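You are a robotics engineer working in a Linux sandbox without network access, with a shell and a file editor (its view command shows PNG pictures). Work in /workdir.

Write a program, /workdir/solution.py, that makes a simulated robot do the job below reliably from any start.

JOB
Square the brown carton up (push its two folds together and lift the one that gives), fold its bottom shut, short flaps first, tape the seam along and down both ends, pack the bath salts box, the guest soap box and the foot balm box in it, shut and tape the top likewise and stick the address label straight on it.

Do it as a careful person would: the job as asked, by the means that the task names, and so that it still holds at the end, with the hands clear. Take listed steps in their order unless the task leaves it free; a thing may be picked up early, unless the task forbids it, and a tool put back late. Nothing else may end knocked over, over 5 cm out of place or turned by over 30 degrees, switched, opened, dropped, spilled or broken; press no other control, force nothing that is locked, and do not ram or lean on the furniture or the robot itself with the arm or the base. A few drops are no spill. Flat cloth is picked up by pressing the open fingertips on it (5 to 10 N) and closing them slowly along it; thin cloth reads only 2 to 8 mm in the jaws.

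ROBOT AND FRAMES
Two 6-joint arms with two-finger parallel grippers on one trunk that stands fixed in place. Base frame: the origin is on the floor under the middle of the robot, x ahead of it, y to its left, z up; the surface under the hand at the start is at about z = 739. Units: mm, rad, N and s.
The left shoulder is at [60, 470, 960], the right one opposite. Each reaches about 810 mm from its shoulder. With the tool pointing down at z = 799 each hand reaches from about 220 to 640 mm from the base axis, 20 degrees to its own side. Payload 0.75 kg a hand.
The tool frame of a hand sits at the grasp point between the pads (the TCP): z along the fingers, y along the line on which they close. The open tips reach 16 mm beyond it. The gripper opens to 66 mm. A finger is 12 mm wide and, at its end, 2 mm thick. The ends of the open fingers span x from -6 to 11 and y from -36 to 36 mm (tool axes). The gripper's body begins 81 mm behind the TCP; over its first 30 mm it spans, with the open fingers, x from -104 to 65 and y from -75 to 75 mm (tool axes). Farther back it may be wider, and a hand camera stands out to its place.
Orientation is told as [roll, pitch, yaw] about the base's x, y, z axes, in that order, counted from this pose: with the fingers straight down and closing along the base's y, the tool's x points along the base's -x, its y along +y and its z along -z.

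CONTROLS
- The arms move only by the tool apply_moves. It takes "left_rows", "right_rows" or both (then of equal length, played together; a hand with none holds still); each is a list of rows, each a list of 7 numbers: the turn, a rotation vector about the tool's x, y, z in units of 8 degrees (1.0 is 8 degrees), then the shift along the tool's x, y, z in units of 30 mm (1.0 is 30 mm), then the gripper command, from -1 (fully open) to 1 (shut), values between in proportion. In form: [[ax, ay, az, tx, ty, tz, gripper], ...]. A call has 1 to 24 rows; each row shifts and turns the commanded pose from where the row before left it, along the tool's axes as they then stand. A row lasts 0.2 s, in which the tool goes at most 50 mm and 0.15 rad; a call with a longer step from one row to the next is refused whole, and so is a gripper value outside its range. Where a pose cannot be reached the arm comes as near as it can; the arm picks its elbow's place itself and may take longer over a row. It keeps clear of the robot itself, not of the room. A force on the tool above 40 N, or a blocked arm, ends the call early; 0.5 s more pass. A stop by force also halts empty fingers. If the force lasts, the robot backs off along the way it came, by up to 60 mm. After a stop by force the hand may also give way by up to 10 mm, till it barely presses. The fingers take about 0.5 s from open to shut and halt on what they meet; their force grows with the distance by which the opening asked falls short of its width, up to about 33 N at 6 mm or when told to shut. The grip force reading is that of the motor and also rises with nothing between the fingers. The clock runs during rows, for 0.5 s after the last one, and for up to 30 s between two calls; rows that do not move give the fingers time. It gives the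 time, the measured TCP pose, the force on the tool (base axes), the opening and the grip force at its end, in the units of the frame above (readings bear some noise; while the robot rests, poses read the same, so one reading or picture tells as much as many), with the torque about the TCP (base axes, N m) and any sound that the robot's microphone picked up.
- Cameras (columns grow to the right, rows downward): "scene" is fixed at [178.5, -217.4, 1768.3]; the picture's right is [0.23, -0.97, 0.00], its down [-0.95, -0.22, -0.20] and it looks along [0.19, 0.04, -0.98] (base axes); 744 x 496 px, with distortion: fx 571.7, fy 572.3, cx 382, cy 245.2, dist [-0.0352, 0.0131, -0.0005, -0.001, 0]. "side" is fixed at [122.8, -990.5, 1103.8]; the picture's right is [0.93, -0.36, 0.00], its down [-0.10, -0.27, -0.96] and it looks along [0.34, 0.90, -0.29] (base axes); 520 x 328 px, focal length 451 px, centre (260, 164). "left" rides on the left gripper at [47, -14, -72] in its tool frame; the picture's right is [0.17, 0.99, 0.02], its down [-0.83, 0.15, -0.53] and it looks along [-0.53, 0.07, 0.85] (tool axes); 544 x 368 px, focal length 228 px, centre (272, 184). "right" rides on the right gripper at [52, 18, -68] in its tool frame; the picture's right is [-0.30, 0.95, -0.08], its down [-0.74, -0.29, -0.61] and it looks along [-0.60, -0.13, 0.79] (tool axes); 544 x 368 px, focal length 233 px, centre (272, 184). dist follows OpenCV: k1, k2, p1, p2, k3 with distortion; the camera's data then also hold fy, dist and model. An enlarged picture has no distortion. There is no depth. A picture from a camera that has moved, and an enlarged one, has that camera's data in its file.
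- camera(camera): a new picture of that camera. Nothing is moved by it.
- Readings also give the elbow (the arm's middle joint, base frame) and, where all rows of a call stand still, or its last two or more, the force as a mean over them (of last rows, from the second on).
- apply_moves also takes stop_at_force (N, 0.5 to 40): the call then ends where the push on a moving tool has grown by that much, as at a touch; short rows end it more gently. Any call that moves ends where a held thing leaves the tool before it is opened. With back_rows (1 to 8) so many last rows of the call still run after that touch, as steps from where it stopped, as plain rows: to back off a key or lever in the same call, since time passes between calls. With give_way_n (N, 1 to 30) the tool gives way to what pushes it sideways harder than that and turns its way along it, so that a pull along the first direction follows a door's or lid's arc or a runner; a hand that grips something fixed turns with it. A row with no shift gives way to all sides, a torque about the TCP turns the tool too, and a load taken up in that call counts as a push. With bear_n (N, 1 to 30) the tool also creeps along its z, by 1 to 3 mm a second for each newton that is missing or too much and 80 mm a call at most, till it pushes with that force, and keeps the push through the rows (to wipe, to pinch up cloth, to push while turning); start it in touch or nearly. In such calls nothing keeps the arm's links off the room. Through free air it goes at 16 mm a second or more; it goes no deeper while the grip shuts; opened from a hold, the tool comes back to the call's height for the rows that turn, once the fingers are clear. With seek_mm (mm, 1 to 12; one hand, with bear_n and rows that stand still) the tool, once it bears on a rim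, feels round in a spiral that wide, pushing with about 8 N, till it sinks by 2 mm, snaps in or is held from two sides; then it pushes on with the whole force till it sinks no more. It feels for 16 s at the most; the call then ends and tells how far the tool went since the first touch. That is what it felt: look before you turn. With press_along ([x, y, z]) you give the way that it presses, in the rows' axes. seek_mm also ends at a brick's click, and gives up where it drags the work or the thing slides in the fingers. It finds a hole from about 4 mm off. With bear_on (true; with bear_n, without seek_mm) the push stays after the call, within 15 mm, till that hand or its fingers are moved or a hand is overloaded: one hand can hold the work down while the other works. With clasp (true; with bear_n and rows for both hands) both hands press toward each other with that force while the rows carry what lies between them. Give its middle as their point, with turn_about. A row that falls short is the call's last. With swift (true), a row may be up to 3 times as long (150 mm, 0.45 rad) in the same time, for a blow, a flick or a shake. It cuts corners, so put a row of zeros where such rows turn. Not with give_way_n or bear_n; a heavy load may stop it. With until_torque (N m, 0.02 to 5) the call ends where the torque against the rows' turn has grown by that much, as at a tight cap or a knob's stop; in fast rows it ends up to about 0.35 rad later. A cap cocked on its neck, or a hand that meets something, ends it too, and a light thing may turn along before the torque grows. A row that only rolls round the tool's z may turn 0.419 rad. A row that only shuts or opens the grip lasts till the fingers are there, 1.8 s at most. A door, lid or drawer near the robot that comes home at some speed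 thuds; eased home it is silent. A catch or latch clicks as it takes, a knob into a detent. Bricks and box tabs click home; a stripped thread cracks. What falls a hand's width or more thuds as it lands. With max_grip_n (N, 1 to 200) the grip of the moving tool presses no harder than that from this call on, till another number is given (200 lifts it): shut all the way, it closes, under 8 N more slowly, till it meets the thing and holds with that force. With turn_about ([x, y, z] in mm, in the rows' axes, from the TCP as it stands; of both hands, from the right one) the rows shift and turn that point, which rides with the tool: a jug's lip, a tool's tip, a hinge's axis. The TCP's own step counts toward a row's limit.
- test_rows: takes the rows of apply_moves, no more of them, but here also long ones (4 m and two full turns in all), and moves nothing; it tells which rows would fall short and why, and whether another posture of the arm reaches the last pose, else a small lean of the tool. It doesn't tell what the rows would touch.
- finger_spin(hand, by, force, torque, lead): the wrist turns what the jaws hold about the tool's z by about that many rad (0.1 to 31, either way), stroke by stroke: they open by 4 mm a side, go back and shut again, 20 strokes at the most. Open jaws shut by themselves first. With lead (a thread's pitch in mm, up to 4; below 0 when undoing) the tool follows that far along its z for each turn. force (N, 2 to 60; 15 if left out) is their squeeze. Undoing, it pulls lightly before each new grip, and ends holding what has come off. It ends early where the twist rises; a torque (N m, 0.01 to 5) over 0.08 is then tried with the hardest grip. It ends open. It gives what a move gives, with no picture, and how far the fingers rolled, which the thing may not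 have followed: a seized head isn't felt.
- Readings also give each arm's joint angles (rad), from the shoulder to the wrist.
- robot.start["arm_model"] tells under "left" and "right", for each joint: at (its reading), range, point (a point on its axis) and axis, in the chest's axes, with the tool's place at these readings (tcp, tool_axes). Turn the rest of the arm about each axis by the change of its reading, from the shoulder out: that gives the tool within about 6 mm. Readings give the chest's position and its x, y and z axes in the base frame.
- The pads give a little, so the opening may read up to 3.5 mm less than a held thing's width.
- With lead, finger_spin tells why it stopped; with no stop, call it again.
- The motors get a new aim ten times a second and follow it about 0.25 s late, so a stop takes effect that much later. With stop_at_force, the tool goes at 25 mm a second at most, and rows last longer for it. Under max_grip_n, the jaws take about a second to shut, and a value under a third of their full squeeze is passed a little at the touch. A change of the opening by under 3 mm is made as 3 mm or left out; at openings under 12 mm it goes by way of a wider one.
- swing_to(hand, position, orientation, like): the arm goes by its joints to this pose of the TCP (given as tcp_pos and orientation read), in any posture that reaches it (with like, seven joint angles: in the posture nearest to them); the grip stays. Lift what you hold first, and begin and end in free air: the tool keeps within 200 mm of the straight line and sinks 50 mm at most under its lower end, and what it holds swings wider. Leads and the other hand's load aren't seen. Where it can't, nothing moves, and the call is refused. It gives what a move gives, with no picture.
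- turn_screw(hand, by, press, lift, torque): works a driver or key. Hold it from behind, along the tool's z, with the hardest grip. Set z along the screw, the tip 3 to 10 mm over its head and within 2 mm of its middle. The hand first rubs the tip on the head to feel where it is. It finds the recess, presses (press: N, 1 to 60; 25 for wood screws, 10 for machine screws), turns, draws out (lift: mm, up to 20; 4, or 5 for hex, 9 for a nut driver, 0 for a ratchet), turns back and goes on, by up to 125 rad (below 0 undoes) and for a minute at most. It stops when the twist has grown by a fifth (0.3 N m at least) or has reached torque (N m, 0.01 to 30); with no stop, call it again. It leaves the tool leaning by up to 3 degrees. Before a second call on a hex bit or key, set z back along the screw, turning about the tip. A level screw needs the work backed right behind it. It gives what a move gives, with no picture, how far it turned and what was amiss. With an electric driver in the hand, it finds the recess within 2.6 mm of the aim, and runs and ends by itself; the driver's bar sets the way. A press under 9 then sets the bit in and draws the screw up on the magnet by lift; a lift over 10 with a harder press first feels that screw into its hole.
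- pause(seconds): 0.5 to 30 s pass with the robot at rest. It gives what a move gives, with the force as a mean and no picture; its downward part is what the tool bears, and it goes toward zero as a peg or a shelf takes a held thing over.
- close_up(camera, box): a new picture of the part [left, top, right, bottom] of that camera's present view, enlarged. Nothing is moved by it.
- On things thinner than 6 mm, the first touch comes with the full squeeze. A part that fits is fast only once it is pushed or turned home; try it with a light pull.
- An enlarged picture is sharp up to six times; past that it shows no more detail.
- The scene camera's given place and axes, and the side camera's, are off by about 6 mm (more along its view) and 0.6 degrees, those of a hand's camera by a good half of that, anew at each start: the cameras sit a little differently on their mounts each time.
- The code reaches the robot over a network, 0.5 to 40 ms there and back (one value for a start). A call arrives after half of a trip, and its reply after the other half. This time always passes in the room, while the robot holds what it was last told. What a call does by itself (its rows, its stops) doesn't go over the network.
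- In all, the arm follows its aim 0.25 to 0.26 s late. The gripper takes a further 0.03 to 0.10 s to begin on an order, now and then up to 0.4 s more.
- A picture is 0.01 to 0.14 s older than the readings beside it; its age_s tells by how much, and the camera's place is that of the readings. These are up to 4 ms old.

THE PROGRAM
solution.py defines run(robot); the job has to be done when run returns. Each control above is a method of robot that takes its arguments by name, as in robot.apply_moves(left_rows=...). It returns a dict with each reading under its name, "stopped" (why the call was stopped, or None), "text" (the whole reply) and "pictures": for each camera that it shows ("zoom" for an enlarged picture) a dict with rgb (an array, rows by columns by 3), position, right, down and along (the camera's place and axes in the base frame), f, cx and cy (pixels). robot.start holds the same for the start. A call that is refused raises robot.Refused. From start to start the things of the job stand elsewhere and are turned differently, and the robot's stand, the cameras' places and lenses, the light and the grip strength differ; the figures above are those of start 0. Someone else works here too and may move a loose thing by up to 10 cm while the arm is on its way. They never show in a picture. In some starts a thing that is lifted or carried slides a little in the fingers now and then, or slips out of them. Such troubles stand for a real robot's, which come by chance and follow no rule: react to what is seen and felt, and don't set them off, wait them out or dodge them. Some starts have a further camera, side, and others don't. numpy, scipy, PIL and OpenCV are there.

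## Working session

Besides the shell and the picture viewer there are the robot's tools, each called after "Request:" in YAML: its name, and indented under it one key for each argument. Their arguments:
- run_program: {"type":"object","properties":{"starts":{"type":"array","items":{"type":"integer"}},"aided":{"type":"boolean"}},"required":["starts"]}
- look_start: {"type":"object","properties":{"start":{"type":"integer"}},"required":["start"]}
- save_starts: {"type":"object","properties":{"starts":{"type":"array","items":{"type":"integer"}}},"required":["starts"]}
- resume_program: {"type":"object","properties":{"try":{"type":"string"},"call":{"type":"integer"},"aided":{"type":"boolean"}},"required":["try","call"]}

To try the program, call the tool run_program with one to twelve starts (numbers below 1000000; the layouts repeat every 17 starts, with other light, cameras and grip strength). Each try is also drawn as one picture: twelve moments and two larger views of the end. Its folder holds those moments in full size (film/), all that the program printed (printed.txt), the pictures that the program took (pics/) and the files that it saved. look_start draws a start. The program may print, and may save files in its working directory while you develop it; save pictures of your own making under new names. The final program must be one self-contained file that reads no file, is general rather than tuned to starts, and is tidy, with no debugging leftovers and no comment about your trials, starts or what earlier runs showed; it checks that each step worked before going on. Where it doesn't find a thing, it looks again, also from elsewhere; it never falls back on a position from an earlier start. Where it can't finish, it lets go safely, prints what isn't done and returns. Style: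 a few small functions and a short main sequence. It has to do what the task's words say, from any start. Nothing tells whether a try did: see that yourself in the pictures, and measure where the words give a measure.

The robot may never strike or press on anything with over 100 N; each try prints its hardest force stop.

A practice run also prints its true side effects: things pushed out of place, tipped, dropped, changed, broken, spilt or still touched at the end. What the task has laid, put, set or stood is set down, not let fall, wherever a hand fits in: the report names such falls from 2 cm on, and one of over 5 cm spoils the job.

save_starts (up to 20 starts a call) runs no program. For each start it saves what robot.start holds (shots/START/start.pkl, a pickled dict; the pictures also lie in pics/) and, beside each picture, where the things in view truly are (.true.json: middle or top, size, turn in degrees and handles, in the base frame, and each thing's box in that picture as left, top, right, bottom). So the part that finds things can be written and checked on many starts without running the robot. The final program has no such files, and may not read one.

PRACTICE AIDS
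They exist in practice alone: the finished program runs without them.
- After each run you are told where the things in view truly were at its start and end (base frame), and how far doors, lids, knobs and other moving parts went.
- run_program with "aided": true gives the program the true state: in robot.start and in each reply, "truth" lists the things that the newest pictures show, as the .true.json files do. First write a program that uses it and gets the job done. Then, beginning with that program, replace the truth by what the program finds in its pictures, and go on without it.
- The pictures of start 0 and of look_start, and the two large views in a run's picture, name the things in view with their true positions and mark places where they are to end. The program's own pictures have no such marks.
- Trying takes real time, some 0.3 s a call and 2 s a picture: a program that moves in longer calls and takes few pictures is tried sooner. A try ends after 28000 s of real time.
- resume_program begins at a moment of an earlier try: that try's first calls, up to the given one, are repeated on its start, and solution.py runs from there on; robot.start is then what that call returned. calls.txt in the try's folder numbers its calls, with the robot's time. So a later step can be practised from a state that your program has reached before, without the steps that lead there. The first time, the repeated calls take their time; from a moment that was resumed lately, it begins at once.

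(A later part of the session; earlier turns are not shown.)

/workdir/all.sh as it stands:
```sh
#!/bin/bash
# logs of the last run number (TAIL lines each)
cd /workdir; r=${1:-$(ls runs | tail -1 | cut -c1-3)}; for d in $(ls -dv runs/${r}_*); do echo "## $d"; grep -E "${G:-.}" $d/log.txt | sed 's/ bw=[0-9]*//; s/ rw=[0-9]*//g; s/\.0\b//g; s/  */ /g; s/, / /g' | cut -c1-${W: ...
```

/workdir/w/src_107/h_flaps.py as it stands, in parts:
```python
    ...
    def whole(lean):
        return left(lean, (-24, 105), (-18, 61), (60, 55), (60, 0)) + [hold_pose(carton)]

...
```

Request:
run_program:
  starts: [17,18,19,20,21,22,23,24,25,27,28,32]
  aided: true

```text
start 17: the program ran to its end; ended at 1335 s after 660 calls; force stops 2, the hardest at 50 N; side effects: none; picture: runs/112_start17/film.png
truly, at the start (base frame, mm): brown carton middle [380.0, -240.0, 741.0], turned -55.0 degrees; bath salts box middle [356.0, 133.0, 757.0], turned 112.0 degrees; brown carton inside top [343.0, -265.0, 817.0], turned -55.0 degrees; guest soap box middle [286.0, -2.0, 753.0], turned -20.0 degrees; foot balm box middle [250.0, 121.0, 755.0], turned -87.0 degrees; address label middle [499.0, 56.0, 814.0], turned -52.0 degrees; brown carton left wall middle [360.0, -211.0, 747.0], turned to 2.0 degrees (shut 90.0, open 0.0); brown carton left bottom flap middle [290.0, -259.0, 747.0], turned to 0.0 degrees (shut 90.0, open 0.0); brown carton front bottom flap middle [307.0, -290.0, 741.0], turned to 0.0 degrees (shut 90.0, open 0.0); brown carton back wall middle [465.0, -363.0, 750.0], turned to 178.0 degrees (shut 90.0, open 0.0); brown carton back bottom flap middle [392.0, -414.0, 750.0], turned to 0.0 degrees (shut 90.0, open 0.0); brown carton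 left top flap middle [430.0, -162.0, 747.0], turned to 0.0 degrees (shut 90.0, open 0.0); brown carton front top flap middle [453.0, -189.0, 741.0], turned to 0.0 degrees (shut 90.0, open 0.0); brown carton back top flap middle [538.0, -312.0, 750.0], turned to 0.0 degrees (shut 90.0, open 0.0); brown carton right bottom flap middle [416.0, -440.0, 743.0], turned to -0.0 degrees (shut 90.0, open 0.0); label feeder middle [519.0, 72.0, 776.0], turned -52.0 degrees
truly, at the end (base frame, mm): brown carton middle [476.0, -123.0, 791.0], turned -46.0 degrees; bath salts box middle [426.0, -171.0, 793.0], turned -135.0 degrees; brown carton inside top [421.0, -176.0, 747.0], turned -46.0 degrees; guest soap box middle [417.0, -135.0, 759.0], turned -137.0 degrees; foot balm box middle [457.0, -177.0, 761.0], turned 46.0 degrees; address label middle [499.0, 56.0, 814.0], turned -52.0 degrees; red tape gun middle [457.0, -604.0, 768.0], turned 3.0 degrees
truly, parts that move: brown carton left wall turns from 90 (shut) to 0 (open) degrees: 2 at the start, 2 to 135 on the way, 89.4 at the end; brown carton left bottom flap turns from 90 (shut) to 0 (open) degrees: 0 at the start, -0.5 to 149.2 on the way, 89.7 at the end; brown carton front bottom flap turns from 90 (shut) to 0 (open) degrees: 0 at the start, -0.1 to 90.3 on the way, 90 at the end; brown carton back wall turns from 90 (shut) to 0 (open) degrees: 178 at the start, 45 to 178 on the way, 90.6 at the end; brown carton back bottom flap turns from 90 (shut) to 0 (open) degrees: 0 at the start, -4 to 90.3 on the way, 90 at the end; brown carton left top flap turns from 90 (shut) to 0 (open) degrees: 0 at the start, -0.3 to 2.5 on the way, 1.5 at the end; brown carton front top flap turns from 90 (shut) to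 0 (open) degrees: 0 at the start, -3.6 to 3 on the way, -0.2 at the end; brown carton back top flap turns from 90 (shut) to 0 (open) degrees: 0 at the start, 0 to 18.7 on the way, 7.6 at the end

start 18: the program ran to its end; ended at 463 s after 240 calls; force stops 0; side effects: none; picture: runs/112_start18/film.png
truly, at the start (base frame, mm): brown carton middle [407.0, -114.0, 734.0], turned -80.0 degrees; bath salts box middle [464.0, 259.0, 751.0], turned -79.0 degrees; brown carton inside top [363.0, -122.0, 811.0], turned -80.0 degrees; guest soap box middle [323.0, 57.0, 746.0], turned 39.0 degrees; foot balm box middle [342.0, 286.0, 749.0], turned -147.0 degrees; address label middle [554.0, 130.0, 807.0], turned -88.0 degrees; brown carton left wall middle [401.0, -80.0, 740.0], turned to 2.0 degrees (shut 90.0, open 0.0); brown carton left bottom flap middle [318.0, -94.0, 740.0], turned to 0.0 degrees (shut 90.0, open 0.0); brown carton front bottom flap middle [320.0, -129.0, 734.0], turned to 0.0 degrees (shut 90.0, open 0.0); brown carton left top flap middle [485.0, -65.0, 740.0], turned to 0.0 degrees (shut 90.0, open 0.0); brown carton front top flap middle [495.0, -99.0, 734.0], turned to 0.0 degrees (shut 90.0, open 0.0); brown carton back wall middle [433.0, -262.0, 743.0], turned to 178.0 degrees (shut 90.0, open 0.0); brown carton back bottom flap middle [345.0, -277.0, 743.0], turned to 0.0 degrees (shut 90.0, open 0.0); brown carton back top flap middle [520.0, -247.0, 743.0], turned to 0.0 degrees (shut 90.0, open 0.0); brown carton right wall middle [439.0, -297.0, 737.0], turned to 2.0 degrees (shut 90.0, open 0.0); brown carton right bottom flap middle [355.0, -311.0, 737.0], turned to -0.0 degrees (shut 90.0, open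 0.0)
truly, at the end (base frame, mm): brown carton middle [383.0, -234.0, 859.0], turned -42.0 degrees; bath salts box middle [464.0, 259.0, 751.0], turned -79.0 degrees; brown carton inside top [435.0, -177.0, 903.0], turned -42.0 degrees; guest soap box middle [378.0, 201.0, 746.0], turned 0.0 degrees; foot balm box middle [342.0, 286.0, 749.0], turned -147.0 degrees; address label middle [554.0, 130.0, 807.0], turned -88.0 degrees; red tape gun middle [518.0, -582.0, 761.0], turned 19.0 degrees
truly, parts that move: brown carton left wall turns from 90 (shut) to 0 (open) degrees: 2 at the start, 2 to 135 on the way, 88 at the end; brown carton left bottom flap turns from 90 (shut) to 0 (open) degrees: 0 at the start, 0 to 150.8 on the way, 90.2 at the end; brown carton front bottom flap turns from 90 (shut) to 0 (open) degrees: 0 at the start, -0.1 to 90.3 on the way, 52.4 at the end; brown carton left top flap turns from 90 (shut) to 0 (open) degrees: 0 at the start, 0 to 0 on the way, -0 at the end; brown carton front top flap turns from 90 (shut) to 0 (open) degrees: 0 at the start, -4.3 to 1.5 on the way, -1 at the end; brown carton back wall turns from 90 (shut) to 0 (open) degrees: 178 at the start, 45 to 178 on the way, 92 at the end; brown carton back bottom flap turns from 90 (shut) to 0 (open) degrees: 0 at the start, -3.8 to 50.5 on the way, 20.6 at the end; brown carton back top flap turns from 90 (shut) to 0 (open) degrees: 0 at the start, 0 to 6.3 on the way, 3.6 at the end

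start 19: the program ran to its end; ended at 1363 s after 688 calls; force stops 1, the hardest at 40 N; side effects: none; picture: runs/112_start19/film.png
truly, at the start (base frame, mm): brown carton middle [388.0, -163.0, 735.0], turned -116.0 degrees; bath salts box middle [393.0, 194.0, 754.0], turned -69.0 degrees; brown carton inside top [348.0, -144.0, 812.0], turned -116.0 degrees; guest soap box middle [313.0, 55.0, 749.0], turned -91.0 degrees; foot balm box middle [472.0, 31.0, 752.0], turned -77.0 degrees; address label middle [580.0, 77.0, 808.0], turned -99.0 degrees; brown carton left bottom flap middle [327.0, -94.0, 741.0], turned to 0.0 degrees (shut 90.0, open 0.0); brown carton front bottom flap middle [308.0, -124.0, 735.0], turned to 0.0 degrees (shut 90.0, open 0.0); brown carton left wall middle [403.0, -131.0, 741.0], turned to 2.0 degrees (shut 90.0, open 0.0); brown carton back bottom flap middle [243.0, -260.0, 744.0], turned to 0.0 degrees (shut 90.0, open 0.0); brown carton back wall middle [324.0, -298.0, 744.0], turned to 178.0 degrees (shut 90.0, open 0.0); brown carton left top flap middle [480.0, -168.0, 741.0], turned to 0.0 degrees (shut 90.0, open 0.0); brown carton front top flap middle [468.0, -201.0, 735.0], turned to 0.0 degrees (shut 90.0, open 0.0); brown carton back top flap middle [404.0, -336.0, 744.0], turned to 0.0 degrees (shut 90.0, open 0.0); label feeder middle [605.0, 73.0, 771.0], turned -99.0 degrees
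truly, at the end (base frame, mm): brown carton middle [467.0, -143.0, 785.0], turned -56.0 degrees; bath salts box middle [414.0, -187.0, 795.0], turned -143.0 degrees; brown carton inside top [404.0, -186.0, 741.0], turned -56.0 degrees; guest soap box middle [409.0, -154.0, 755.0], turned -144.0 degrees; foot balm box middle [443.0, -198.0, 758.0], turned 37.0 degrees; address label middle [429.0, -180.0, 838.0], turned -148.0 degrees; red tape gun middle [364.0, -537.0, 762.0], turned 29.0 degrees
truly, parts that move: brown carton left bottom flap turns from 90 (shut) to 0 (open) degrees: 0 at the start, 0 to 149.8 on the way, 89.7 at the end; brown carton front bottom flap turns from 90 (shut) to 0 (open) degrees: 0 at the start, -0.1 to 90.3 on the way, 90 at the end; brown carton left wall turns from 90 (shut) to 0 (open) degrees: 2 at the start, 2 to 135 on the way, 87.4 at the end; brown carton back bottom flap turns from 90 (shut) to 0 (open) degrees: 0 at the start, -3.7 to 90.3 on the way, 90 at the end; brown carton back wall turns from 90 (shut) to 0 (open) degrees: 178 at the start, 45 to 178 on the way, 92.6 at the end; brown carton left top flap turns from 90 (shut) to 0 (open) degrees: 0 at the start, 0 to 151.4 on the way, 90.7 at the end; brown carton front top flap turns from 90 (shut) to 0 (open) degrees: 0 at the start, -0.8 to 90.4 on the way, 90.3 at the end; brown carton back top flap turns from 90 (shut) to 0 (open) degrees: 0 at the start, 0 to 90.3 on the way, 90.2 at the end

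start 20: the program ran to its end; ended at 445 s after 229 calls; force stops 0; side effects: none; picture: runs/112_start20/film.png
truly, at the start (base frame, mm): brown carton middle [444.0, -147.0, 742.0], turned -68.0 degrees; bath salts box middle [385.0, 63.0, 761.0], turned -149.0 degrees; brown carton inside top [402.0, -164.0, 819.0], turned -68.0 degrees; guest soap box middle [384.0, 227.0, 756.0], turned -3.0 degrees; foot balm box middle [259.0, 169.0, 759.0], turned -47.0 degrees; address label middle [525.0, 125.0, 815.0], turned -76.0 degrees; brown carton left bottom flap middle [352.0, -146.0, 749.0], turned to 0.0 degrees (shut 90.0, open 0.0); brown carton front bottom flap middle [361.0, -180.0, 742.0], turned to 0.0 degrees (shut 90.0, open 0.0); label feeder middle [550.0, 131.0, 778.0], turned -76.0 degrees; brown carton left wall middle [431.0, -115.0, 749.0], turned to 2.0 degrees (shut 90.0, open 0.0); brown carton back bottom flap middle [417.0, -319.0, 751.0], turned to 0.0 degrees (shut 90.0, open 0.0); brown carton back wall middle [499.0, -286.0, 751.0], turned to 178.0 degrees (shut 90.0, open 0.0); brown carton right bottom flap middle [433.0, -351.0, 745.0], turned to -0.0 degrees (shut 90.0, open 0.0); brown carton left top flap middle [509.0, -83.0, 749.0], turned to 0.0 degrees (shut 90.0, open 0.0); brown carton front top flap middle [526.0, -114.0, 742.0], turned to 0.0 degrees (shut 90.0, open 0.0); brown carton right wall middle [512.0, -319.0, 745.0], turned to 2.0 degrees (shut 90.0, open 0.0)
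truly, at the end (base frame, mm): brown carton middle [409.0, -192.0, 867.0], turned -47.0 degrees; bath salts box middle [381.0, 326.0, 761.0], turned -180.0 degrees; brown carton inside top [465.0, -139.0, 911.0], turned -47.0 degrees; guest soap box middle [384.0, 227.0, 756.0], turned -3.0 degrees; foot balm box middle [259.0, 169.0, 759.0], turned -47.0 degrees; address label middle [525.0, 125.0, 815.0], turned -76.0 degrees
truly, parts that move: brown carton left bottom flap turns from 90 (shut) to 0 (open) degrees: 0 at the start, -1.3 to 151.2 on the way, 90.6 at the end; brown carton front bottom flap turns from 90 (shut) to 0 (open) degrees: 0 at the start, -0.1 to 90.4 on the way, 52.5 at the end; brown carton left wall turns from 90 (shut) to 0 (open) degrees: 2 at the start, 2 to 135 on the way, 87.4 at the end; brown carton back bottom flap turns from 90 (shut) to 0 (open) degrees: 0 at the start, -4.6 to 56.8 on the way, 29.3 at the end; brown carton back wall turns from 90 (shut) to 0 (open) degrees: 178 at the start, 45 to 178 on the way, 92.6 at the end; brown carton right bottom flap turns from 90 (shut) to 0 (open) degrees: -0 at the start, -0.4 to 152 on the way, 90.4 at the end; brown carton left top flap turns from 90 (shut) to 0 (open) degrees: 0 at the start, -0.3 to 0.1 on the way, 0.1 at the end; brown carton front top flap turns from 90 (shut) to 0 (open) degrees: 0 at the start, -2.3 to 1.6 on the way, -0.4 at the end

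start 21: the program ran to its end; ended at 1435 s after 734 calls; force stops 0; side effects: none; picture: runs/112_start21/film.png
truly, at the start (base frame, mm): bath salts box middle [356.0, 174.0, 763.0], turned -98.0 degrees; brown carton inside top [448.0, -141.0, 820.0], turned -125.0 degrees; guest soap box middle [463.0, 300.0, 758.0], turned 178.0 degrees; foot balm box middle [367.0, 39.0, 761.0], turned -101.0 degrees; address label middle [503.0, 50.0, 817.0], turned -100.0 degrees; brown carton back bottom flap middle [325.0, -238.0, 752.0], turned to 0.0 degrees (shut 90.0, open 0.0); brown carton right bottom flap middle [308.0, -269.0, 746.0], turned to -0.0 degrees (shut 90.0, open 0.0); brown carton front bottom flap middle [412.0, -115.0, 743.0], turned to 0.0 degrees (shut 90.0, open 0.0); brown carton left bottom flap middle [435.0, -89.0, 750.0], turned to 0.0 degrees (shut 90.0, open 0.0); label feeder middle [529.0, 46.0, 779.0], turned -100.0 degrees; brown carton back wall middle [398.0, -289.0, 752.0], turned to 178.0 degrees (shut 90.0, open 0.0); brown carton left wall middle [505.0, -138.0, 750.0], turned to 2.0 degrees (shut 90.0, open 0.0); brown carton back top flap middle [470.0, -340.0, 752.0], turned to 0.0 degrees (shut 90.0, open 0.0); brown carton front top flap middle [557.0, -218.0, 743.0], turned to 0.0 degrees (shut 90.0, open 0.0); brown carton left top flap middle [574.0, -187.0, 750.0], turned to 0.0 degrees (shut 90.0, open 0.0)
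truly, at the end (base frame, mm): brown carton middle [460.0, -127.0, 794.0], turned -52.0 degrees; bath salts box middle [411.0, -171.0, 805.0], turned -140.0 degrees; brown carton inside top [400.0, -174.0, 749.0], turned -52.0 degrees; guest soap box middle [408.0, -134.0, 764.0], turned 38.0 degrees; foot balm box middle [438.0, -184.0, 767.0], turned -140.0 degrees; address label middle [503.0, 50.0, 817.0], turned -100.0 degrees; red tape gun middle [481.0, -601.0, 770.0], turned -45.0 degrees
truly, parts that move: brown carton back bottom flap turns from 90 (shut) to 0 (open) degrees: 0 at the start, -3.4 to 90.3 on the way, 90 at the end; brown carton right bottom flap turns from 90 (shut) to 0 (open) degrees: -0 at the start, -0.5 to 149.6 on the way, 89.7 at the end; brown carton front bottom flap turns from 90 (shut) to 0 (open) degrees: 0 at the start, -0.1 to 90.3 on the way, 90 at the end; brown carton left bottom flap turns from 90 (shut) to 0 (open) degrees: 0 at the start, 0 to 148.2 on the way, 89.7 at the end; brown carton back wall turns from 90 (shut) to 0 (open) degrees: 178 at the start, 45 to 178 on the way, 92.2 at the end; brown carton left wall turns from 90 (shut) to 0 (open) degrees: 2 at the start, 2 to 135 on the way, 87.8 at the end; brown carton back top flap turns from 90 (shut) to 0 (open) degrees: 0 at the start, 0 to 17.7 on the way, 4.8 at the end; brown carton front top flap turns from 90 (shut) to 0 (open) degrees: 0 at the start, -2.2 to 1.6 on the way, 0.4 at the end

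start 22: the program ran to its end; ended at 1432 s after 727 calls; force stops 0; side effects: gift carton back top is still touched; gift carton front top is still touched; picture: runs/112_start22/film.png
truly, at the start (base frame, mm): brown carton middle [502.0, -165.0, 736.0], turned -89.0 degrees; bath salts box middle [459.0, 61.0, 754.0], turned 167.0 degrees; brown carton inside top [457.0, -166.0, 812.0], turned -89.0 degrees; guest soap box middle [629.0, 200.0, 749.0], turned -11.0 degrees; foot balm box middle [427.0, 206.0, 752.0], turned 76.0 degrees; address label middle [619.0, 83.0, 809.0], turned -106.0 degrees; brown carton front bottom flap middle [413.0, -167.0, 736.0], turned to 0.0 degrees (shut 90.0, open 0.0); brown carton left bottom flap middle [416.0, -132.0, 742.0], turned to 0.0 degrees (shut 90.0, open 0.0); brown carton back bottom flap middle [417.0, -317.0, 745.0], turned to 0.0 degrees (shut 90.0, open 0.0); brown carton left wall middle [501.0, -130.0, 742.0], turned to 2.0 degrees (shut 90.0, open 0.0); brown carton right bottom flap middle [421.0, -352.0, 738.0], turned to -0.0 degrees (shut 90.0, open 0.0); brown carton back wall middle [505.0, -315.0, 745.0], turned to 178.0 degrees (shut 90.0, open 0.0); brown carton right wall middle [506.0, -350.0, 738.0], turned to 2.0 degrees (shut 90.0, open 0.0); brown carton left top flap middle [586.0, -128.0, 742.0], turned to 0.0 degrees (shut 90.0, open 0.0); brown carton front top flap middle [591.0, -163.0, 736.0], turned to 0.0 degrees (shut 90.0, open 0.0); brown carton back top flap middle [594.0, -313.0, 745.0], turned to 0.0 degrees (shut 90.0, open 0.0)
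truly, at the end (base frame, mm): brown carton middle [459.0, -121.0, 786.0], turned -48.0 degrees; bath salts box middle [407.0, -168.0, 793.0], turned 44.0 degrees; brown carton inside top [401.0, -172.0, 742.0], turned -48.0 degrees; guest soap box middle [404.0, -135.0, 755.0], turned -136.0 degrees; foot balm box middle [436.0, -177.0, 758.0], turned 44.0 degrees; address label middle [619.0, 83.0, 809.0], turned -106.0 degrees; brown carton left top flap middle [356.0, -118.0, 832.0], turned to 91.9 degrees (shut 90.0, open 0.0); brown carton left wall middle [329.0, -91.0, 786.0], turned to 87.4 degrees (shut 90.0, open 0.0); brown carton front top flap middle [430.0, -146.0, 837.0], turned to 90.4 degrees (shut 90.0, open 0.0); brown carton back top flap middle [377.0, -202.0, 837.0], turned to 90.3 degrees (shut 90.0, open 0.0); brown carton left bottom flap middle [356.0, -118.0, 739.0], turned to 89.7 degrees (shut 90.0, open 0.0); brown carton back wall middle [348.0, -228.0, 786.0], turned to 92.6 degrees (shut 90.0, open 0.0); brown carton front bottom flap middle [430.0, -146.0, 736.0], turned to 90.0 degrees (shut 90.0, open 0.0); brown carton back bottom flap middle [377.0, -203.0, 736.0], turned to 90.0 degrees (shut 90.0, open 0.0); brown carton right top flap middle [451.0, -231.0, 832.0], turned to 90.7 degrees (shut 90.0, open 0.0); brown carton right bottom flap middle [451.0, -231.0, 739.0], turned to 89.7 degrees (shut 90.0, open 0.0)
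truly, parts that move: brown carton front bottom flap turns from 90 (shut) to 0 (open) degrees: 0 at the start, -0.1 to 90.3 on the way, 90 at the end; brown carton left bottom flap turns from 90 (shut) to 0 (open) degrees: 0 at the start, -0.7 to 162.4 on the way, 89.7 at the end; brown carton back bottom flap turns from 90 (shut) to 0 (open) degrees: 0 at the start, -3.9 to 90.3 on the way, 90 at the end; brown carton left wall turns from 90 (shut) to 0 (open) degrees: 2 at the start, 2 to 135 on the way, 87.4 at the end; brown carton right bottom flap turns from 90 (shut) to 0 (open) degrees: -0 at the start, -0.5 to 152.6 on the way, 89.7 at the end; brown carton back wall turns from 90 (shut) to 0 (open) degrees: 178 at the start, 45 to 178 on the way, 92.6 at the end; brown carton right wall turns from 90 (shut) to 0 (open) degrees: 2 at the start, 2 to 135 on the way, 87.4 at the end; brown carton left top flap turns from 90 (shut) to 0 (open) degrees: 0 at the start, -1.6 to 153.4 on the way, 91.9 at the end

start 23: the program ran to its end; ended at 871 s after 451 calls; force stops 0; side effects: none; picture: runs/112_start23/film.png
truly, at the start (base frame, mm): brown carton middle [452.0, -114.0, 748.0], turned -101.0 degrees; bath salts box middle [458.0, 103.0, 766.0], turned 2.0 degrees; brown carton inside top [408.0, -105.0, 825.0], turned -101.0 degrees; guest soap box middle [444.0, 351.0, 761.0], turned 78.0 degrees; foot balm box middle [525.0, 187.0, 764.0], turned 13.0 degrees; address label middle [653.0, 134.0, 822.0], turned -60.0 degrees; brown carton left bottom flap middle [376.0, -63.0, 755.0], turned to 0.0 degrees (shut 90.0, open 0.0); brown carton front bottom flap middle [365.0, -96.0, 748.0], turned to 0.0 degrees (shut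 90.0, open 0.0); brown carton left wall middle [459.0, -79.0, 755.0], turned to 2.0 degrees (shut 90.0, open 0.0); brown carton back bottom flap middle [335.0, -243.0, 757.0], turned to 0.0 degrees (shut 90.0, open 0.0); brown carton back wall middle [422.0, -261.0, 757.0], turned to 178.0 degrees (shut 90.0, open 0.0); brown carton left top flap middle [542.0, -96.0, 755.0], turned to 0.0 degrees (shut 90.0, open 0.0); brown carton front top flap middle [539.0, -132.0, 748.0], turned to 0.0 degrees (shut 90.0, open 0.0); brown carton back top flap middle [509.0, -278.0, 757.0], turned to 0.0 degrees (shut 90.0, open 0.0)
truly, at the end (base frame, mm): brown carton middle [473.0, -117.0, 799.0], turned -53.0 degrees; bath salts box middle [405.0, 218.0, 766.0], turned 89.0 degrees; brown carton inside top [411.0, -163.0, 754.0], turned -53.0 degrees; guest soap box middle [422.0, -123.0, 767.0], turned 36.0 degrees; foot balm box middle [458.0, -168.0, 770.0], turned 36.0 degrees; address label middle [653.0, 134.0, 822.0], turned -60.0 degrees; red tape gun middle [453.0, -517.0, 775.0], turned 1.0 degrees
truly, parts that move: brown carton left bottom flap turns from 90 (shut) to 0 (open) degrees: 0 at the start, 0 to 147.4 on the way, 89.9 at the end; brown carton front bottom flap turns from 90 (shut) to 0 (open) degrees: 0 at the start, -0.3 to 90.3 on the way, 90.2 at the end; brown carton left wall turns from 90 (shut) to 0 (open) degrees: 2 at the start, 2 to 135 on the way, 87.4 at the end; brown carton back bottom flap turns from 90 (shut) to 0 (open) degrees: 0 at the start, -3.9 to 90.4 on the way, 90.3 at the end; brown carton back wall turns from 90 (shut) to 0 (open) degrees: 178 at the start, 45 to 178 on the way, 92.6 at the end; brown carton left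 top flap turns from 90 (shut) to 0 (open) degrees: 0 at the start, 0 to 0 on the way, -0 at the end; brown carton front top flap turns from 90 (shut) to 0 (open) degrees: 0 at the start, -1.5 to 1.5 on the way, 0.4 at the end; brown carton back top flap turns from 90 (shut) to 0 (open) degrees: 0 at the start, 0 to 6.8 on the way, 1.3 at the end

start 24: the program ran to its end; ended at 483 s after 240 calls; force stops 0; side effects: none; picture: runs/112_start24/film.png
truly, at the start (base frame, mm): brown carton middle [434.0, -194.0, 733.0], turned -83.0 degrees; bath salts box middle [392.0, 104.0, 750.0], turned -117.0 degrees; brown carton inside top [390.0, -200.0, 810.0], turned -83.0 degrees; guest soap box middle [255.0, 130.0, 745.0], turned 160.0 degrees; foot balm box middle [461.0, 235.0, 748.0], turned 50.0 degrees; address label middle [550.0, 89.0, 806.0], turned -101.0 degrees; brown carton left bottom flap middle [346.0, -170.0, 739.0], turned to 0.0 degrees (shut 90.0, open 0.0); brown carton front bottom flap middle [346.0, -205.0, 733.0], turned to 0.0 degrees (shut 90.0, open 0.0); brown carton left wall middle [430.0, -160.0, 739.0], turned to 2.0 degrees (shut 90.0, open 0.0); label feeder middle [575.0, 85.0, 769.0], turned -101.0 degrees; brown carton back bottom flap middle [364.0, -354.0, 742.0], turned to 0.0 degrees (shut 90.0, open 0.0); brown carton left top flap middle [514.0, -149.0, 739.0], turned to 0.0 degrees (shut 90.0, open 0.0); brown carton back wall middle [453.0, -343.0, 742.0], turned to 178.0 degrees (shut 90.0, open 0.0); brown carton front top flap middle [522.0, -184.0, 733.0], turned to 0.0 degrees (shut 90.0, open 0.0); brown carton right bottom flap middle [372.0, -388.0, 735.0], turned to -0.0 degrees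 (shut 90.0, open 0.0); brown carton back top flap middle [541.0, -332.0, 742.0], turned to 0.0 degrees (shut 90.0, open 0.0)
truly, at the end (base frame, mm): brown carton middle [396.0, -182.0, 858.0], turned -47.0 degrees; bath salts box middle [376.0, 262.0, 750.0], turned -135.0 degrees; brown carton inside top [452.0, -130.0, 902.0], turned -47.0 degrees; guest soap box middle [255.0, 130.0, 745.0], turned 160.0 degrees; foot balm box middle [461.0, 235.0, 748.0], turned 50.0 degrees; address label middle [550.0, 89.0, 806.0], turned -101.0 degrees
truly, parts that move: brown carton left bottom flap turns from 90 (shut) to 0 (open) degrees: 0 at the start, 0 to 151.4 on the way, 89.8 at the end; brown carton front bottom flap turns from 90 (shut) to 0 (open) degrees: 0 at the start, -0.1 to 90.3 on the way, 41.6 at the end; brown carton left wall turns from 90 (shut) to 0 (open) degrees: 2 at the start, 2 to 135 on the way, 87.7 at the end; brown carton back bottom flap turns from 90 (shut) to 0 (open) degrees: 0 at the start, -4.5 to 90.3 on the way, 52.2 at the end; brown carton left top flap turns from 90 (shut) to 0 (open) degrees: 0 at the start, -0.2 to 0 on the way, -0.2 at the end; brown carton back wall turns from 90 (shut) to 0 (open) degrees: 178 at the start, 45 to 178 on the way, 92.3 at the end; brown carton front top flap turns from 90 (shut) to 0 (open) degrees: 0 at the start, -1.2 to 1.6 on the way, -0.3 at the end; brown carton right bottom flap turns from 90 (shut) to 0 (open) degrees: -0 at the start, -0.5 to 151.2 on the way, 90 at the end

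start 25: the program ran to its end; ended at 1289 s after 653 calls; force stops 1, the hardest at 40 N; side effects: gift label is still touched; picture: runs/112_start25/film.png
truly, at the start (base frame, mm): brown carton middle [495.0, -66.0, 741.0], turned -76.0 degrees; bath salts box middle [458.0, 141.0, 758.0], turned -160.0 degrees; brown carton inside top [451.0, -77.0, 818.0], turned -76.0 degrees; guest soap box middle [328.0, 153.0, 754.0], turned -63.0 degrees; foot balm box middle [361.0, 325.0, 756.0], turned 5.0 degrees; address label middle [503.0, 329.0, 814.0], turned -91.0 degrees; label feeder middle [529.0, 328.0, 777.0], turned -91.0 degrees; brown carton left bottom flap middle [404.0, -53.0, 747.0], turned to 0.0 degrees (shut 90.0, open 0.0); brown carton front bottom flap middle [408.0, -88.0, 741.0], turned to 0.0 degrees (shut 90.0, open 0.0); brown carton left wall middle [486.0, -32.0, 747.0], turned to 2.0 degrees (shut 90.0, open 0.0); brown carton back bottom flap middle [445.0, -233.0, 750.0], turned to 0.0 degrees (shut 90.0, open 0.0); brown carton left top flap middle [569.0, -11.0, 747.0], turned to 0.0 degrees (shut 90.0, open 0.0); brown carton right bottom flap middle [457.0, -266.0, 744.0], turned to -0.0 degrees (shut 90.0, open 0.0); brown carton back wall middle [531.0, -212.0, 750.0], turned to 178.0 degrees (shut 90.0, open 0.0); brown carton front top flap middle [581.0, -45.0, 741.0], turned to 0.0 degrees (shut 90.0, open 0.0)
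truly, at the end (base frame, mm): brown carton middle [471.0, -108.0, 792.0], turned -49.0 degrees; bath salts box middle [420.0, -163.0, 796.0], turned 44.0 degrees; brown carton inside top [413.0, -159.0, 747.0], turned -49.0 degrees; guest soap box middle [419.0, -126.0, 759.0], turned -138.0 degrees; foot balm box middle [454.0, -165.0, 763.0], turned -136.0 degrees; address label middle [275.0, 640.0, 982.0], turned 1.0 degrees
truly, parts that move: brown carton left bottom flap turns from 90 (shut) to 0 (open) degrees: 0 at the start, 0 to 149.8 on the way, 89.7 at the end; brown carton front bottom flap turns from 90 (shut) to 0 (open) degrees: 0 at the start, -0.1 to 90.3 on the way, 90 at the end; brown carton left wall turns from 90 (shut) to 0 (open) degrees: 2 at the start, 2 to 135 on the way, 87.4 at the end; brown carton back bottom flap turns from 90 (shut) to 0 (open) degrees: 0 at the start, -4.1 to 90.3 on the way, 90 at the end; brown carton left top flap turns from 90 (shut) to 0 (open) degrees: 0 at the start, -0.9 to 153.2 on the way, 91.2 at the end; brown carton right bottom flap turns from 90 (shut) to 0 (open) degrees: -0 at the start, -0 to 151.3 on the way, 89.7 at the end; brown carton back wall turns from 90 (shut) to 0 (open) degrees: 178 at the start, 45 to 178 on the way, 92.6 at the end; brown carton front top flap turns from 90 (shut) to 0 (open) degrees: 0 at the start, -3.8 to 90.3 on the way, 90.3 at the end

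start 27: the program ran to its end; ended at 1287 s after 637 calls; force stops 0; side effects: none; picture: runs/112_start27/film.png
truly, at the start (base frame, mm): brown carton middle [427.0, -240.0, 732.0], turned -96.0 degrees; bath salts box middle [400.0, -50.0, 750.0], turned -159.0 degrees; brown carton inside top [382.0, -235.0, 809.0], turned -96.0 degrees; guest soap box middle [377.0, 179.0, 745.0], turned -82.0 degrees; foot balm box middle [347.0, 63.0, 748.0], turned 11.0 degrees; address label middle [553.0, -10.0, 806.0], turned -91.0 degrees; brown carton back bottom flap middle [322.0, -379.0, 741.0], turned to 0.0 degrees (shut 90.0, open 0.0); brown carton back wall middle [410.0, -389.0, 741.0], turned to 178.0 degrees (shut 90.0, open 0.0); brown carton front bottom flap middle [338.0, -230.0, 732.0], turned to 0.0 degrees (shut 90.0, open 0.0); brown carton left bottom flap middle [346.0, -196.0, 739.0], turned to 0.0 degrees (shut 90.0, open 0.0); brown carton left wall middle [430.0, -205.0, 739.0], turned to 2.0 degrees (shut 90.0, open 0.0); brown carton right bottom flap middle [322.0, -415.0, 735.0], turned to -0.0 degrees (shut 90.0, open 0.0); brown carton right wall middle [406.0, -424.0, 735.0], turned to 2.0 degrees (shut 90.0, open 0.0); brown carton back top flap middle [498.0, -399.0, 741.0], turned to 0.0 degrees (shut 90.0, open 0.0); brown carton front top flap middle [515.0, -250.0, 732.0], turned to 0.0 degrees (shut 90.0, open 0.0); brown carton left top flap middle [515.0, -215.0, 739.0], turned to 0.0 degrees (shut 90.0, open 0.0)
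truly, at the end (base frame, mm): brown carton middle [474.0, -111.0, 783.0], turned -50.0 degrees; bath salts box middle [421.0, -162.0, 788.0], turned -137.0 degrees; brown carton inside top [415.0, -161.0, 738.0], turned -50.0 degrees; guest soap box middle [421.0, -126.0, 751.0], turned -137.0 degrees; foot balm box middle [454.0, -166.0, 754.0], turned 44.0 degrees; address label middle [443.0, -153.0, 835.0], turned -138.0 degrees; red tape gun middle [423.0, -640.0, 759.0], turned -38.0 degrees
truly, parts that move: brown carton back bottom flap turns from 90 (shut) to 0 (open) degrees: 0 at the start, -4 to 90.4 on the way, 90 at the end; brown carton back wall turns from 90 (shut) to 0 (open) degrees: 178 at the start, 45 to 178 on the way, 92.6 at the end; brown carton front bottom flap turns from 90 (shut) to 0 (open) degrees: 0 at the start, -0.1 to 90.3 on the way, 90 at the end; brown carton left bottom flap turns from 90 (shut) to 0 (open) degrees: 0 at the start, -0.5 to 152.1 on the way, 89.7 at the end; brown carton left wall turns from 90 (shut) to 0 (open) degrees: 2 at the start, 2 to 135 on the way, 87.4 at the end; brown carton right bottom flap turns from 90 (shut) to 0 (open) degrees: -0 at the start, -0.3 to 151.6 on the way, 89.7 at the end; brown carton right wall turns from 90 (shut) to 0 (open) degrees: 2 at the start, 2 to 135 on the way, 87.4 at the end; brown carton back top flap turns from 90 (shut) to 0 (open) degrees: 0 at the start, 0 to 90.3 on the way, 90.2 at the end

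start 28: the program ran to its end; ended at 1506 s after 748 calls; force stops 3, the hardest at 50 N; side effects: none; picture: runs/112_start28/film.png
truly, at the start (base frame, mm): brown carton middle [336.0, -249.0, 732.0], turned -101.0 degrees; bath salts box middle [402.0, -29.0, 750.0], turned 160.0 degrees; brown carton inside top [293.0, -241.0, 809.0], turned -101.0 degrees; guest soap box middle [421.0, 235.0, 745.0], turned -19.0 degrees; foot balm box middle [350.0, 124.0, 748.0], turned -23.0 degrees; address label middle [570.0, -74.0, 806.0], turned -67.0 degrees; brown carton back wall middle [307.0, -396.0, 741.0], turned to 178.0 degrees (shut 90.0, open 0.0); brown carton back top flap middle [394.0, -414.0, 741.0], turned to 0.0 degrees (shut 90.0, open 0.0); brown carton front top flap middle [424.0, -267.0, 732.0], turned to 0.0 degrees (shut 90.0, open 0.0); brown carton left top flap middle [427.0, -232.0, 739.0], turned to 0.0 degrees (shut 90.0, open 0.0); brown carton left wall middle [343.0, -215.0, 739.0], turned to 2.0 degrees (shut 90.0, open 0.0); label feeder middle [594.0, -64.0, 768.0], turned -67.0 degrees; brown carton back bottom flap middle [220.0, -379.0, 741.0], turned to 0.0 degrees (shut 90.0, open 0.0); brown carton front bottom flap middle [249.0, -232.0, 732.0], turned to 0.0 degrees (shut 90.0, open 0.0); brown carton left bottom flap middle [260.0, -198.0, 739.0], turned to 0.0 degrees (shut 90.0, open 0.0); red tape gun middle [354.0, -632.0, 759.0], turned 3.0 degrees
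truly, at the end (base frame, mm): brown carton middle [458.0, -152.0, 783.0], turned -56.0 degrees; bath salts box middle [402.0, -190.0, 789.0], turned -143.0 degrees; brown carton inside top [394.0, -196.0, 738.0], turned -56.0 degrees; guest soap box middle [402.0, -156.0, 752.0], turned -147.0 degrees; foot balm box middle [429.0, -203.0, 754.0], turned 37.0 degrees; address label middle [570.0, -74.0, 806.0], turned -67.0 degrees; red tape gun middle [389.0, -650.0, 759.0], turned 3.0 degrees
truly, parts that move: brown carton back wall turns from 90 (shut) to 0 (open) degrees: 178 at the start, 45 to 178 on the way, 92.5 at the end; brown carton back top flap turns from 90 (shut) to 0 (open) degrees: 0 at the start, 0 to 18.5 on the way, 6.1 at the end; brown carton front top flap turns from 90 (shut) to 0 (open) degrees: 0 at the start, -4.2 to 1.5 on the way, 0.5 at the end; brown carton left top flap turns from 90 (shut) to 0 (open) degrees: 0 at the start, -0.3 to 2.7 on the way, 1.3 at the end; brown carton left wall turns from 90 (shut) to 0 (open) degrees: 2 at the start, 2 to 135 on the way, 87.5 at the end; brown carton back bottom flap turns from 90 (shut) to 0 (open) degrees: 0 at the start, -4.2 to 90.3 on the way, 90 at the end; brown carton front bottom flap turns from 90 (shut) to 0 (open) degrees: 0 at the start, -0.3 to 90.3 on the way, 90 at the end; brown carton left bottom flap turns from 90 (shut) to 0 (open) degrees: 0 at the start, -0.3 to 150.2 on the way, 89.7 at the end

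start 32: the program ran to its end; ended at 1672 s after 832 calls; force stops 3, the hardest at 47 N; side effects: none; picture: runs/112_start32/film.png
truly, at the start (base frame, mm): brown carton middle [371.0, -198.0, 732.0], turned -101.0 degrees; bath salts box middle [398.0, 194.0, 751.0], turned 121.0 degrees; brown carton inside top [327.0, -190.0, 809.0], turned -101.0 degrees; guest soap box middle [505.0, 144.0, 746.0], turned -143.0 degrees; foot balm box middle [484.0, -17.0, 749.0], turned -38.0 degrees; address label middle [618.0, 88.0, 806.0], turned -108.0 degrees; brown carton left wall middle [377.0, -164.0, 739.0], turned to 2.0 degrees (shut 90.0, open 0.0); brown carton left top flap middle [461.0, -180.0, 739.0], turned to 0.0 degrees (shut 90.0, open 0.0); brown carton left bottom flap middle [294.0, -148.0, 739.0], turned to 0.0 degrees (shut 90.0, open 0.0); brown carton front top flap middle [458.0, -215.0, 732.0], turned to 0.0 degrees (shut 90.0, open 0.0); brown carton front bottom flap middle [283.0, -181.0, 732.0], turned to 0.0 degrees (shut 90.0, open 0.0); brown carton back wall middle [342.0, -345.0, 741.0], turned to 178.0 degrees (shut 90.0, open 0.0); brown carton back top flap middle [429.0, -362.0, 741.0], turned to 0.0 degrees (shut 90.0, open 0.0); brown carton back bottom flap middle [255.0, -329.0, 741.0], turned to 0.0 degrees (shut 90.0, open 0.0); label feeder middle [643.0, 79.0, 768.0], turned -108.0 degrees; carton leaflet middle [750.0, -274.0, 863.0], turned -111.0 degrees
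truly, at the end (base frame, mm): brown carton middle [448.0, -154.0, 783.0], turned -49.0 degrees; bath salts box middle [399.0, -199.0, 790.0], turned 43.0 degrees; brown carton inside top [391.0, -204.0, 738.0], turned -49.0 degrees; guest soap box middle [397.0, -161.0, 752.0], turned -139.0 degrees; foot balm box middle [429.0, -206.0, 754.0], turned -136.0 degrees; address label middle [618.0, 88.0, 806.0], turned -108.0 degrees; brown carton right wall middle [466.0, -291.0, 783.0], turned to 87.5 degrees (shut 90.0, open 0.0); brown carton left top flap middle [320.0, -123.0, 868.0], turned to 1.4 degrees (shut 90.0, open 0.0); brown carton left wall middle [319.0, -122.0, 783.0], turned to 87.5 degrees (shut 90.0, open 0.0); brown carton right top flap middle [465.0, -290.0, 868.0], turned to 1.5 degrees (shut 90.0, open 0.0); brown carton right bottom flap middle [440.0, -263.0, 736.0], turned to 89.7 degrees (shut 90.0, open 0.0); brown carton left bottom flap middle [345.0, -150.0, 736.0], turned to 89.7 degrees (shut 90.0, open 0.0); brown carton back wall middle [337.0, -259.0, 783.0], turned to 92.5 degrees (shut 90.0, open 0.0); brown carton back bottom flap middle [365.0, -234.0, 732.0], turned to 90.0 degrees (shut 90.0, open 0.0); brown carton back top flap middle [340.0, -257.0, 872.0], turned to 5.9 degrees (shut 90.0, open 0.0); brown carton front top flap middle [449.0, -154.0, 872.0], turned to -0.4 degrees (shut 90.0, open 0.0)
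truly, parts that move: brown carton left wall turns from 90 (shut) to 0 (open) degrees: 2 at the start, 2 to 135 on the way, 87.5 at the end; brown carton left top flap turns from 90 (shut) to 0 (open) degrees: 0 at the start, -0.1 to 2.7 on the way, 1.4 at the end; brown carton left bottom flap turns from 90 (shut) to 0 (open) degrees: 0 at the start, -0.1 to 149.7 on the way, 89.7 at the end; brown carton front top flap turns from 90 (shut) to 0 (open) degrees: 0 at the start, -3.1 to 1.6 on the way, -0.4 at the end; brown carton front bottom flap turns from 90 (shut) to 0 (open) degrees: 0 at the start, -0.1 to 90.3 on the way, 90 at the end; brown carton back wall turns from 90 (shut) to 0 (open) degrees: 178 at the start, 45 to 178 on the way, 92.5 at the end; brown carton back top flap turns from 90 (shut) to 0 (open) degrees: 0 at the start, 0 to 18.7 on the way, 5.9 at the end; brown carton back bottom flap turns from 90 (shut) to 0 (open) degrees: 0 at the start, -3 to 90.3 on the way, 90 at the end
```

```bash
cd /workdir
G='== done [4-7]|Failed|Error|MISHAP|shown|stopped|out of reach|leant|label' TAIL=7 W=170 ./all.sh 112
```

```text
## runs/112_start17
[587] STOP ['stopped in row 10 (right hand): the arm was blocked (hand on something outside); the commanded pose is now the measured one']
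[588] STOP ['stopped in row 9 (right hand): the arm was blocked (hand on something outside); the commanded pose is now the measured one']
[589] STOP ['stopped in row 7 (right hand): the arm was blocked (hand on something outside); the commanded pose is now the measured one']
[654] STOP ['stopped in row 5 (left hand): the force on the tool passed its limit at 50 N (the readings are from after the stop); the commanded pose is now the measured o
[655] STOP ['stopped in row 7 (right hand): the arm was blocked (hand on something outside); the commanded pose is now the measured one']
 raise Failed("the short flaps would not stay down")
dev.Failed: the short flaps would not stay down
## runs/112_start18
[202] STOP ['stopped in row 1 (right hand): the held thing left the tool; the commanded pose is now the measured one']
 raise Failed("a place is out of reach")
dev.Failed: a place is out of reach
## runs/112_start19
[563] MISHAP fold_flaps dev.Mishap: a long flap would not fold ['fold_flaps']
[653] shown [np.float64(1) np.float64(1) np.float64(1)]
[653] == done 5 seal 
[666] label (array([-8.3 0.6 0. ]) np.float64(2.0075073540359347))
[687] label lies [ 6.6 -0.4 0. ] -2
[687] == done 6 stick_label 
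[688] == done 7 return_gun 
## runs/112_start20
[145] STOP ["left hand out of reach approached as far as the arm can: row 7 (row 7: the arm can't take that pose from this posture; short by 40 mm and 0.087 rad)"]
 raise Failed("a place is out of reach")
dev.Failed: a place is out of reach
## runs/112_start21
[638] STOP ['stopped in row 7 (right hand): the arm was blocked (hand on something outside); the commanded pose is now the measured one']
[653] STOP ["left hand out of reach approached as far as the arm can: row 10 (row 10: the arm can't take that pose from this posture; short by 35 mm and 0.087 rad)"]
[715] STOP ['stopped in row 10 (right hand): the arm was blocked (hand on something outside); the commanded pose is now the measured one']
[716] STOP ['stopped in row 10 (right hand): the arm was blocked (hand on something outside); the commanded pose is now the measured one']
[717] STOP ['stopped in row 6 (right hand): the arm was blocked (hand on something outside); the commanded pose is now the measured one']
 raise Failed("the short flaps would not stay down")
dev.Failed: the short flaps would not stay down
## runs/112_start22
[571] STOP ['stopped in row 1 (right hand): the held thing left the tool; the commanded pose is now the measured one']
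[679] shown [np.float64(1) np.float64(0) np.float64(1)]
[679] MISHAP shut_and_tape dev.Mishap: the tape does not cover the seam and both ends ['shut_and_tape']
[701] STOP ['heard: thud' 'stopped in row 20 (right hand): the held thing left the tool; the commanded pose is now the measured one']
[701] MISHAP shut_and_tape dev.Mishap: a thing slipped out of the fingers ['shut_and_tape' 'tape_seam' 'reach' 'play']
 raise Failed(f"the {what} is not to be seen")
dev.Failed: the tape gun is not to be seen
## runs/112_start23
[141] STOP ["left hand out of reach approached as far as the arm can: row 7 (row 7: the arm can't take that pose from this posture; short by 27 mm and 0.07 rad)"]
[200] STOP ['stopped in row 1 (right hand): the held thing left the tool; the commanded pose is now the measured one']
[322] shown [np.float64(1) np.float64(1) np.float64(1)]
 raise Failed(f"the {name} box is out of reach")
dev.Failed: the bath salts box is out of reach
## runs/112_start24
[67] STOP ['stopped in row 7 (right hand): the held thing left the tool; the commanded pose is now the measured one']
[67] MISHAP move_gun dev.Mishap: a thing slipped out of the fingers ['move_gun' 'pick_gun' 'move' 'move' 'play']
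[199] STOP ['stopped in row 1 (right hand): the held thing left the tool; the commanded pose is now the measured one']
 raise Failed("a place is out of reach")
dev.Failed: a place is out of reach
## runs/112_start25
 lay = take_label(cell)
 File "/workdir/src/l_label.py" line 56 in take_label
 cell.see_label(cell.label[0] 200)
 File "/workdir/src/e_cell.py" line 84 in see_label
 self.label = self.seek("address label" lambda v: find_label(v self.table + 75) near radius)
 raise Failed(f"the {what} is not to be seen")
dev.Failed: the address label is not to be seen
## runs/112_start27
[482] STOP ['stopped in row 1 (right hand): the held thing left the tool; the commanded pose is now the measured one']
[600] shown [np.float64(1) np.float64(1) np.float64(1)]
[600] == done 5 seal 
[612] label (array([-8.3 0.9 0. ]) np.float64(-1.5385386489517874))
[636] label lies [8.7 2.5 0. ] 1.8
[636] == done 6 stick_label 
[637] == done 7 return_gun 
## runs/112_start28
[584] STOP ['stopped in row 10 (left hand): the arm was blocked (hand on something outside); the commanded pose is now the measured one']
[661] STOP ['stopped in row 5 (left hand): the force on the tool passed its limit at 50 N (the readings are from after the stop); the commanded pose is now the measured o
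[662] STOP ['stopped in row 10 (left hand): the arm was blocked (hand on something outside); the commanded pose is now the measured one']
[742] STOP ['stopped in row 5 (left hand): the force on the tool passed its limit at 50 N (the readings are from after the stop); the commanded pose is now the measured o
[743] STOP ['stopped in row 10 (left hand): the arm was blocked (hand on something outside); the commanded pose is now the measured one']
 raise Failed("the short flaps would not stay down")
dev.Failed: the short flaps would not stay down
## runs/112_start32
[820] STOP ["left hand out of reach approached as far as the arm can: row 4 (row 4: the arm would meet the robot's body; short by 15 mm and 0 rad)"]
[820] MISHAP fold_flaps dev.Mishap: an arm was stopped on its way ['fold_flaps' 'fold_short_flaps' 'push_short_flaps' 'keep_in_place' 'carry' 'arrive']
[825] STOP ["left hand out of reach approached as far as the arm can: row 12 (row 12: the arm can't take that pose from this posture; short by 37 mm and 0.105 rad)"]
[829] STOP ["left hand out of reach approached as far as the arm can: row 17 (row 17: the arm can't take that pose from this posture; short by 10 mm and 0.035 rad)"]
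[832] STOP ["left hand out of reach approached as far as the arm can: row 4 (row 4: the arm would meet the robot's body; short by 20 mm and 0 rad)"]
 raise Mishap("an arm was stopped on its way")
dev.Mishap: an arm was stopped on its way
```

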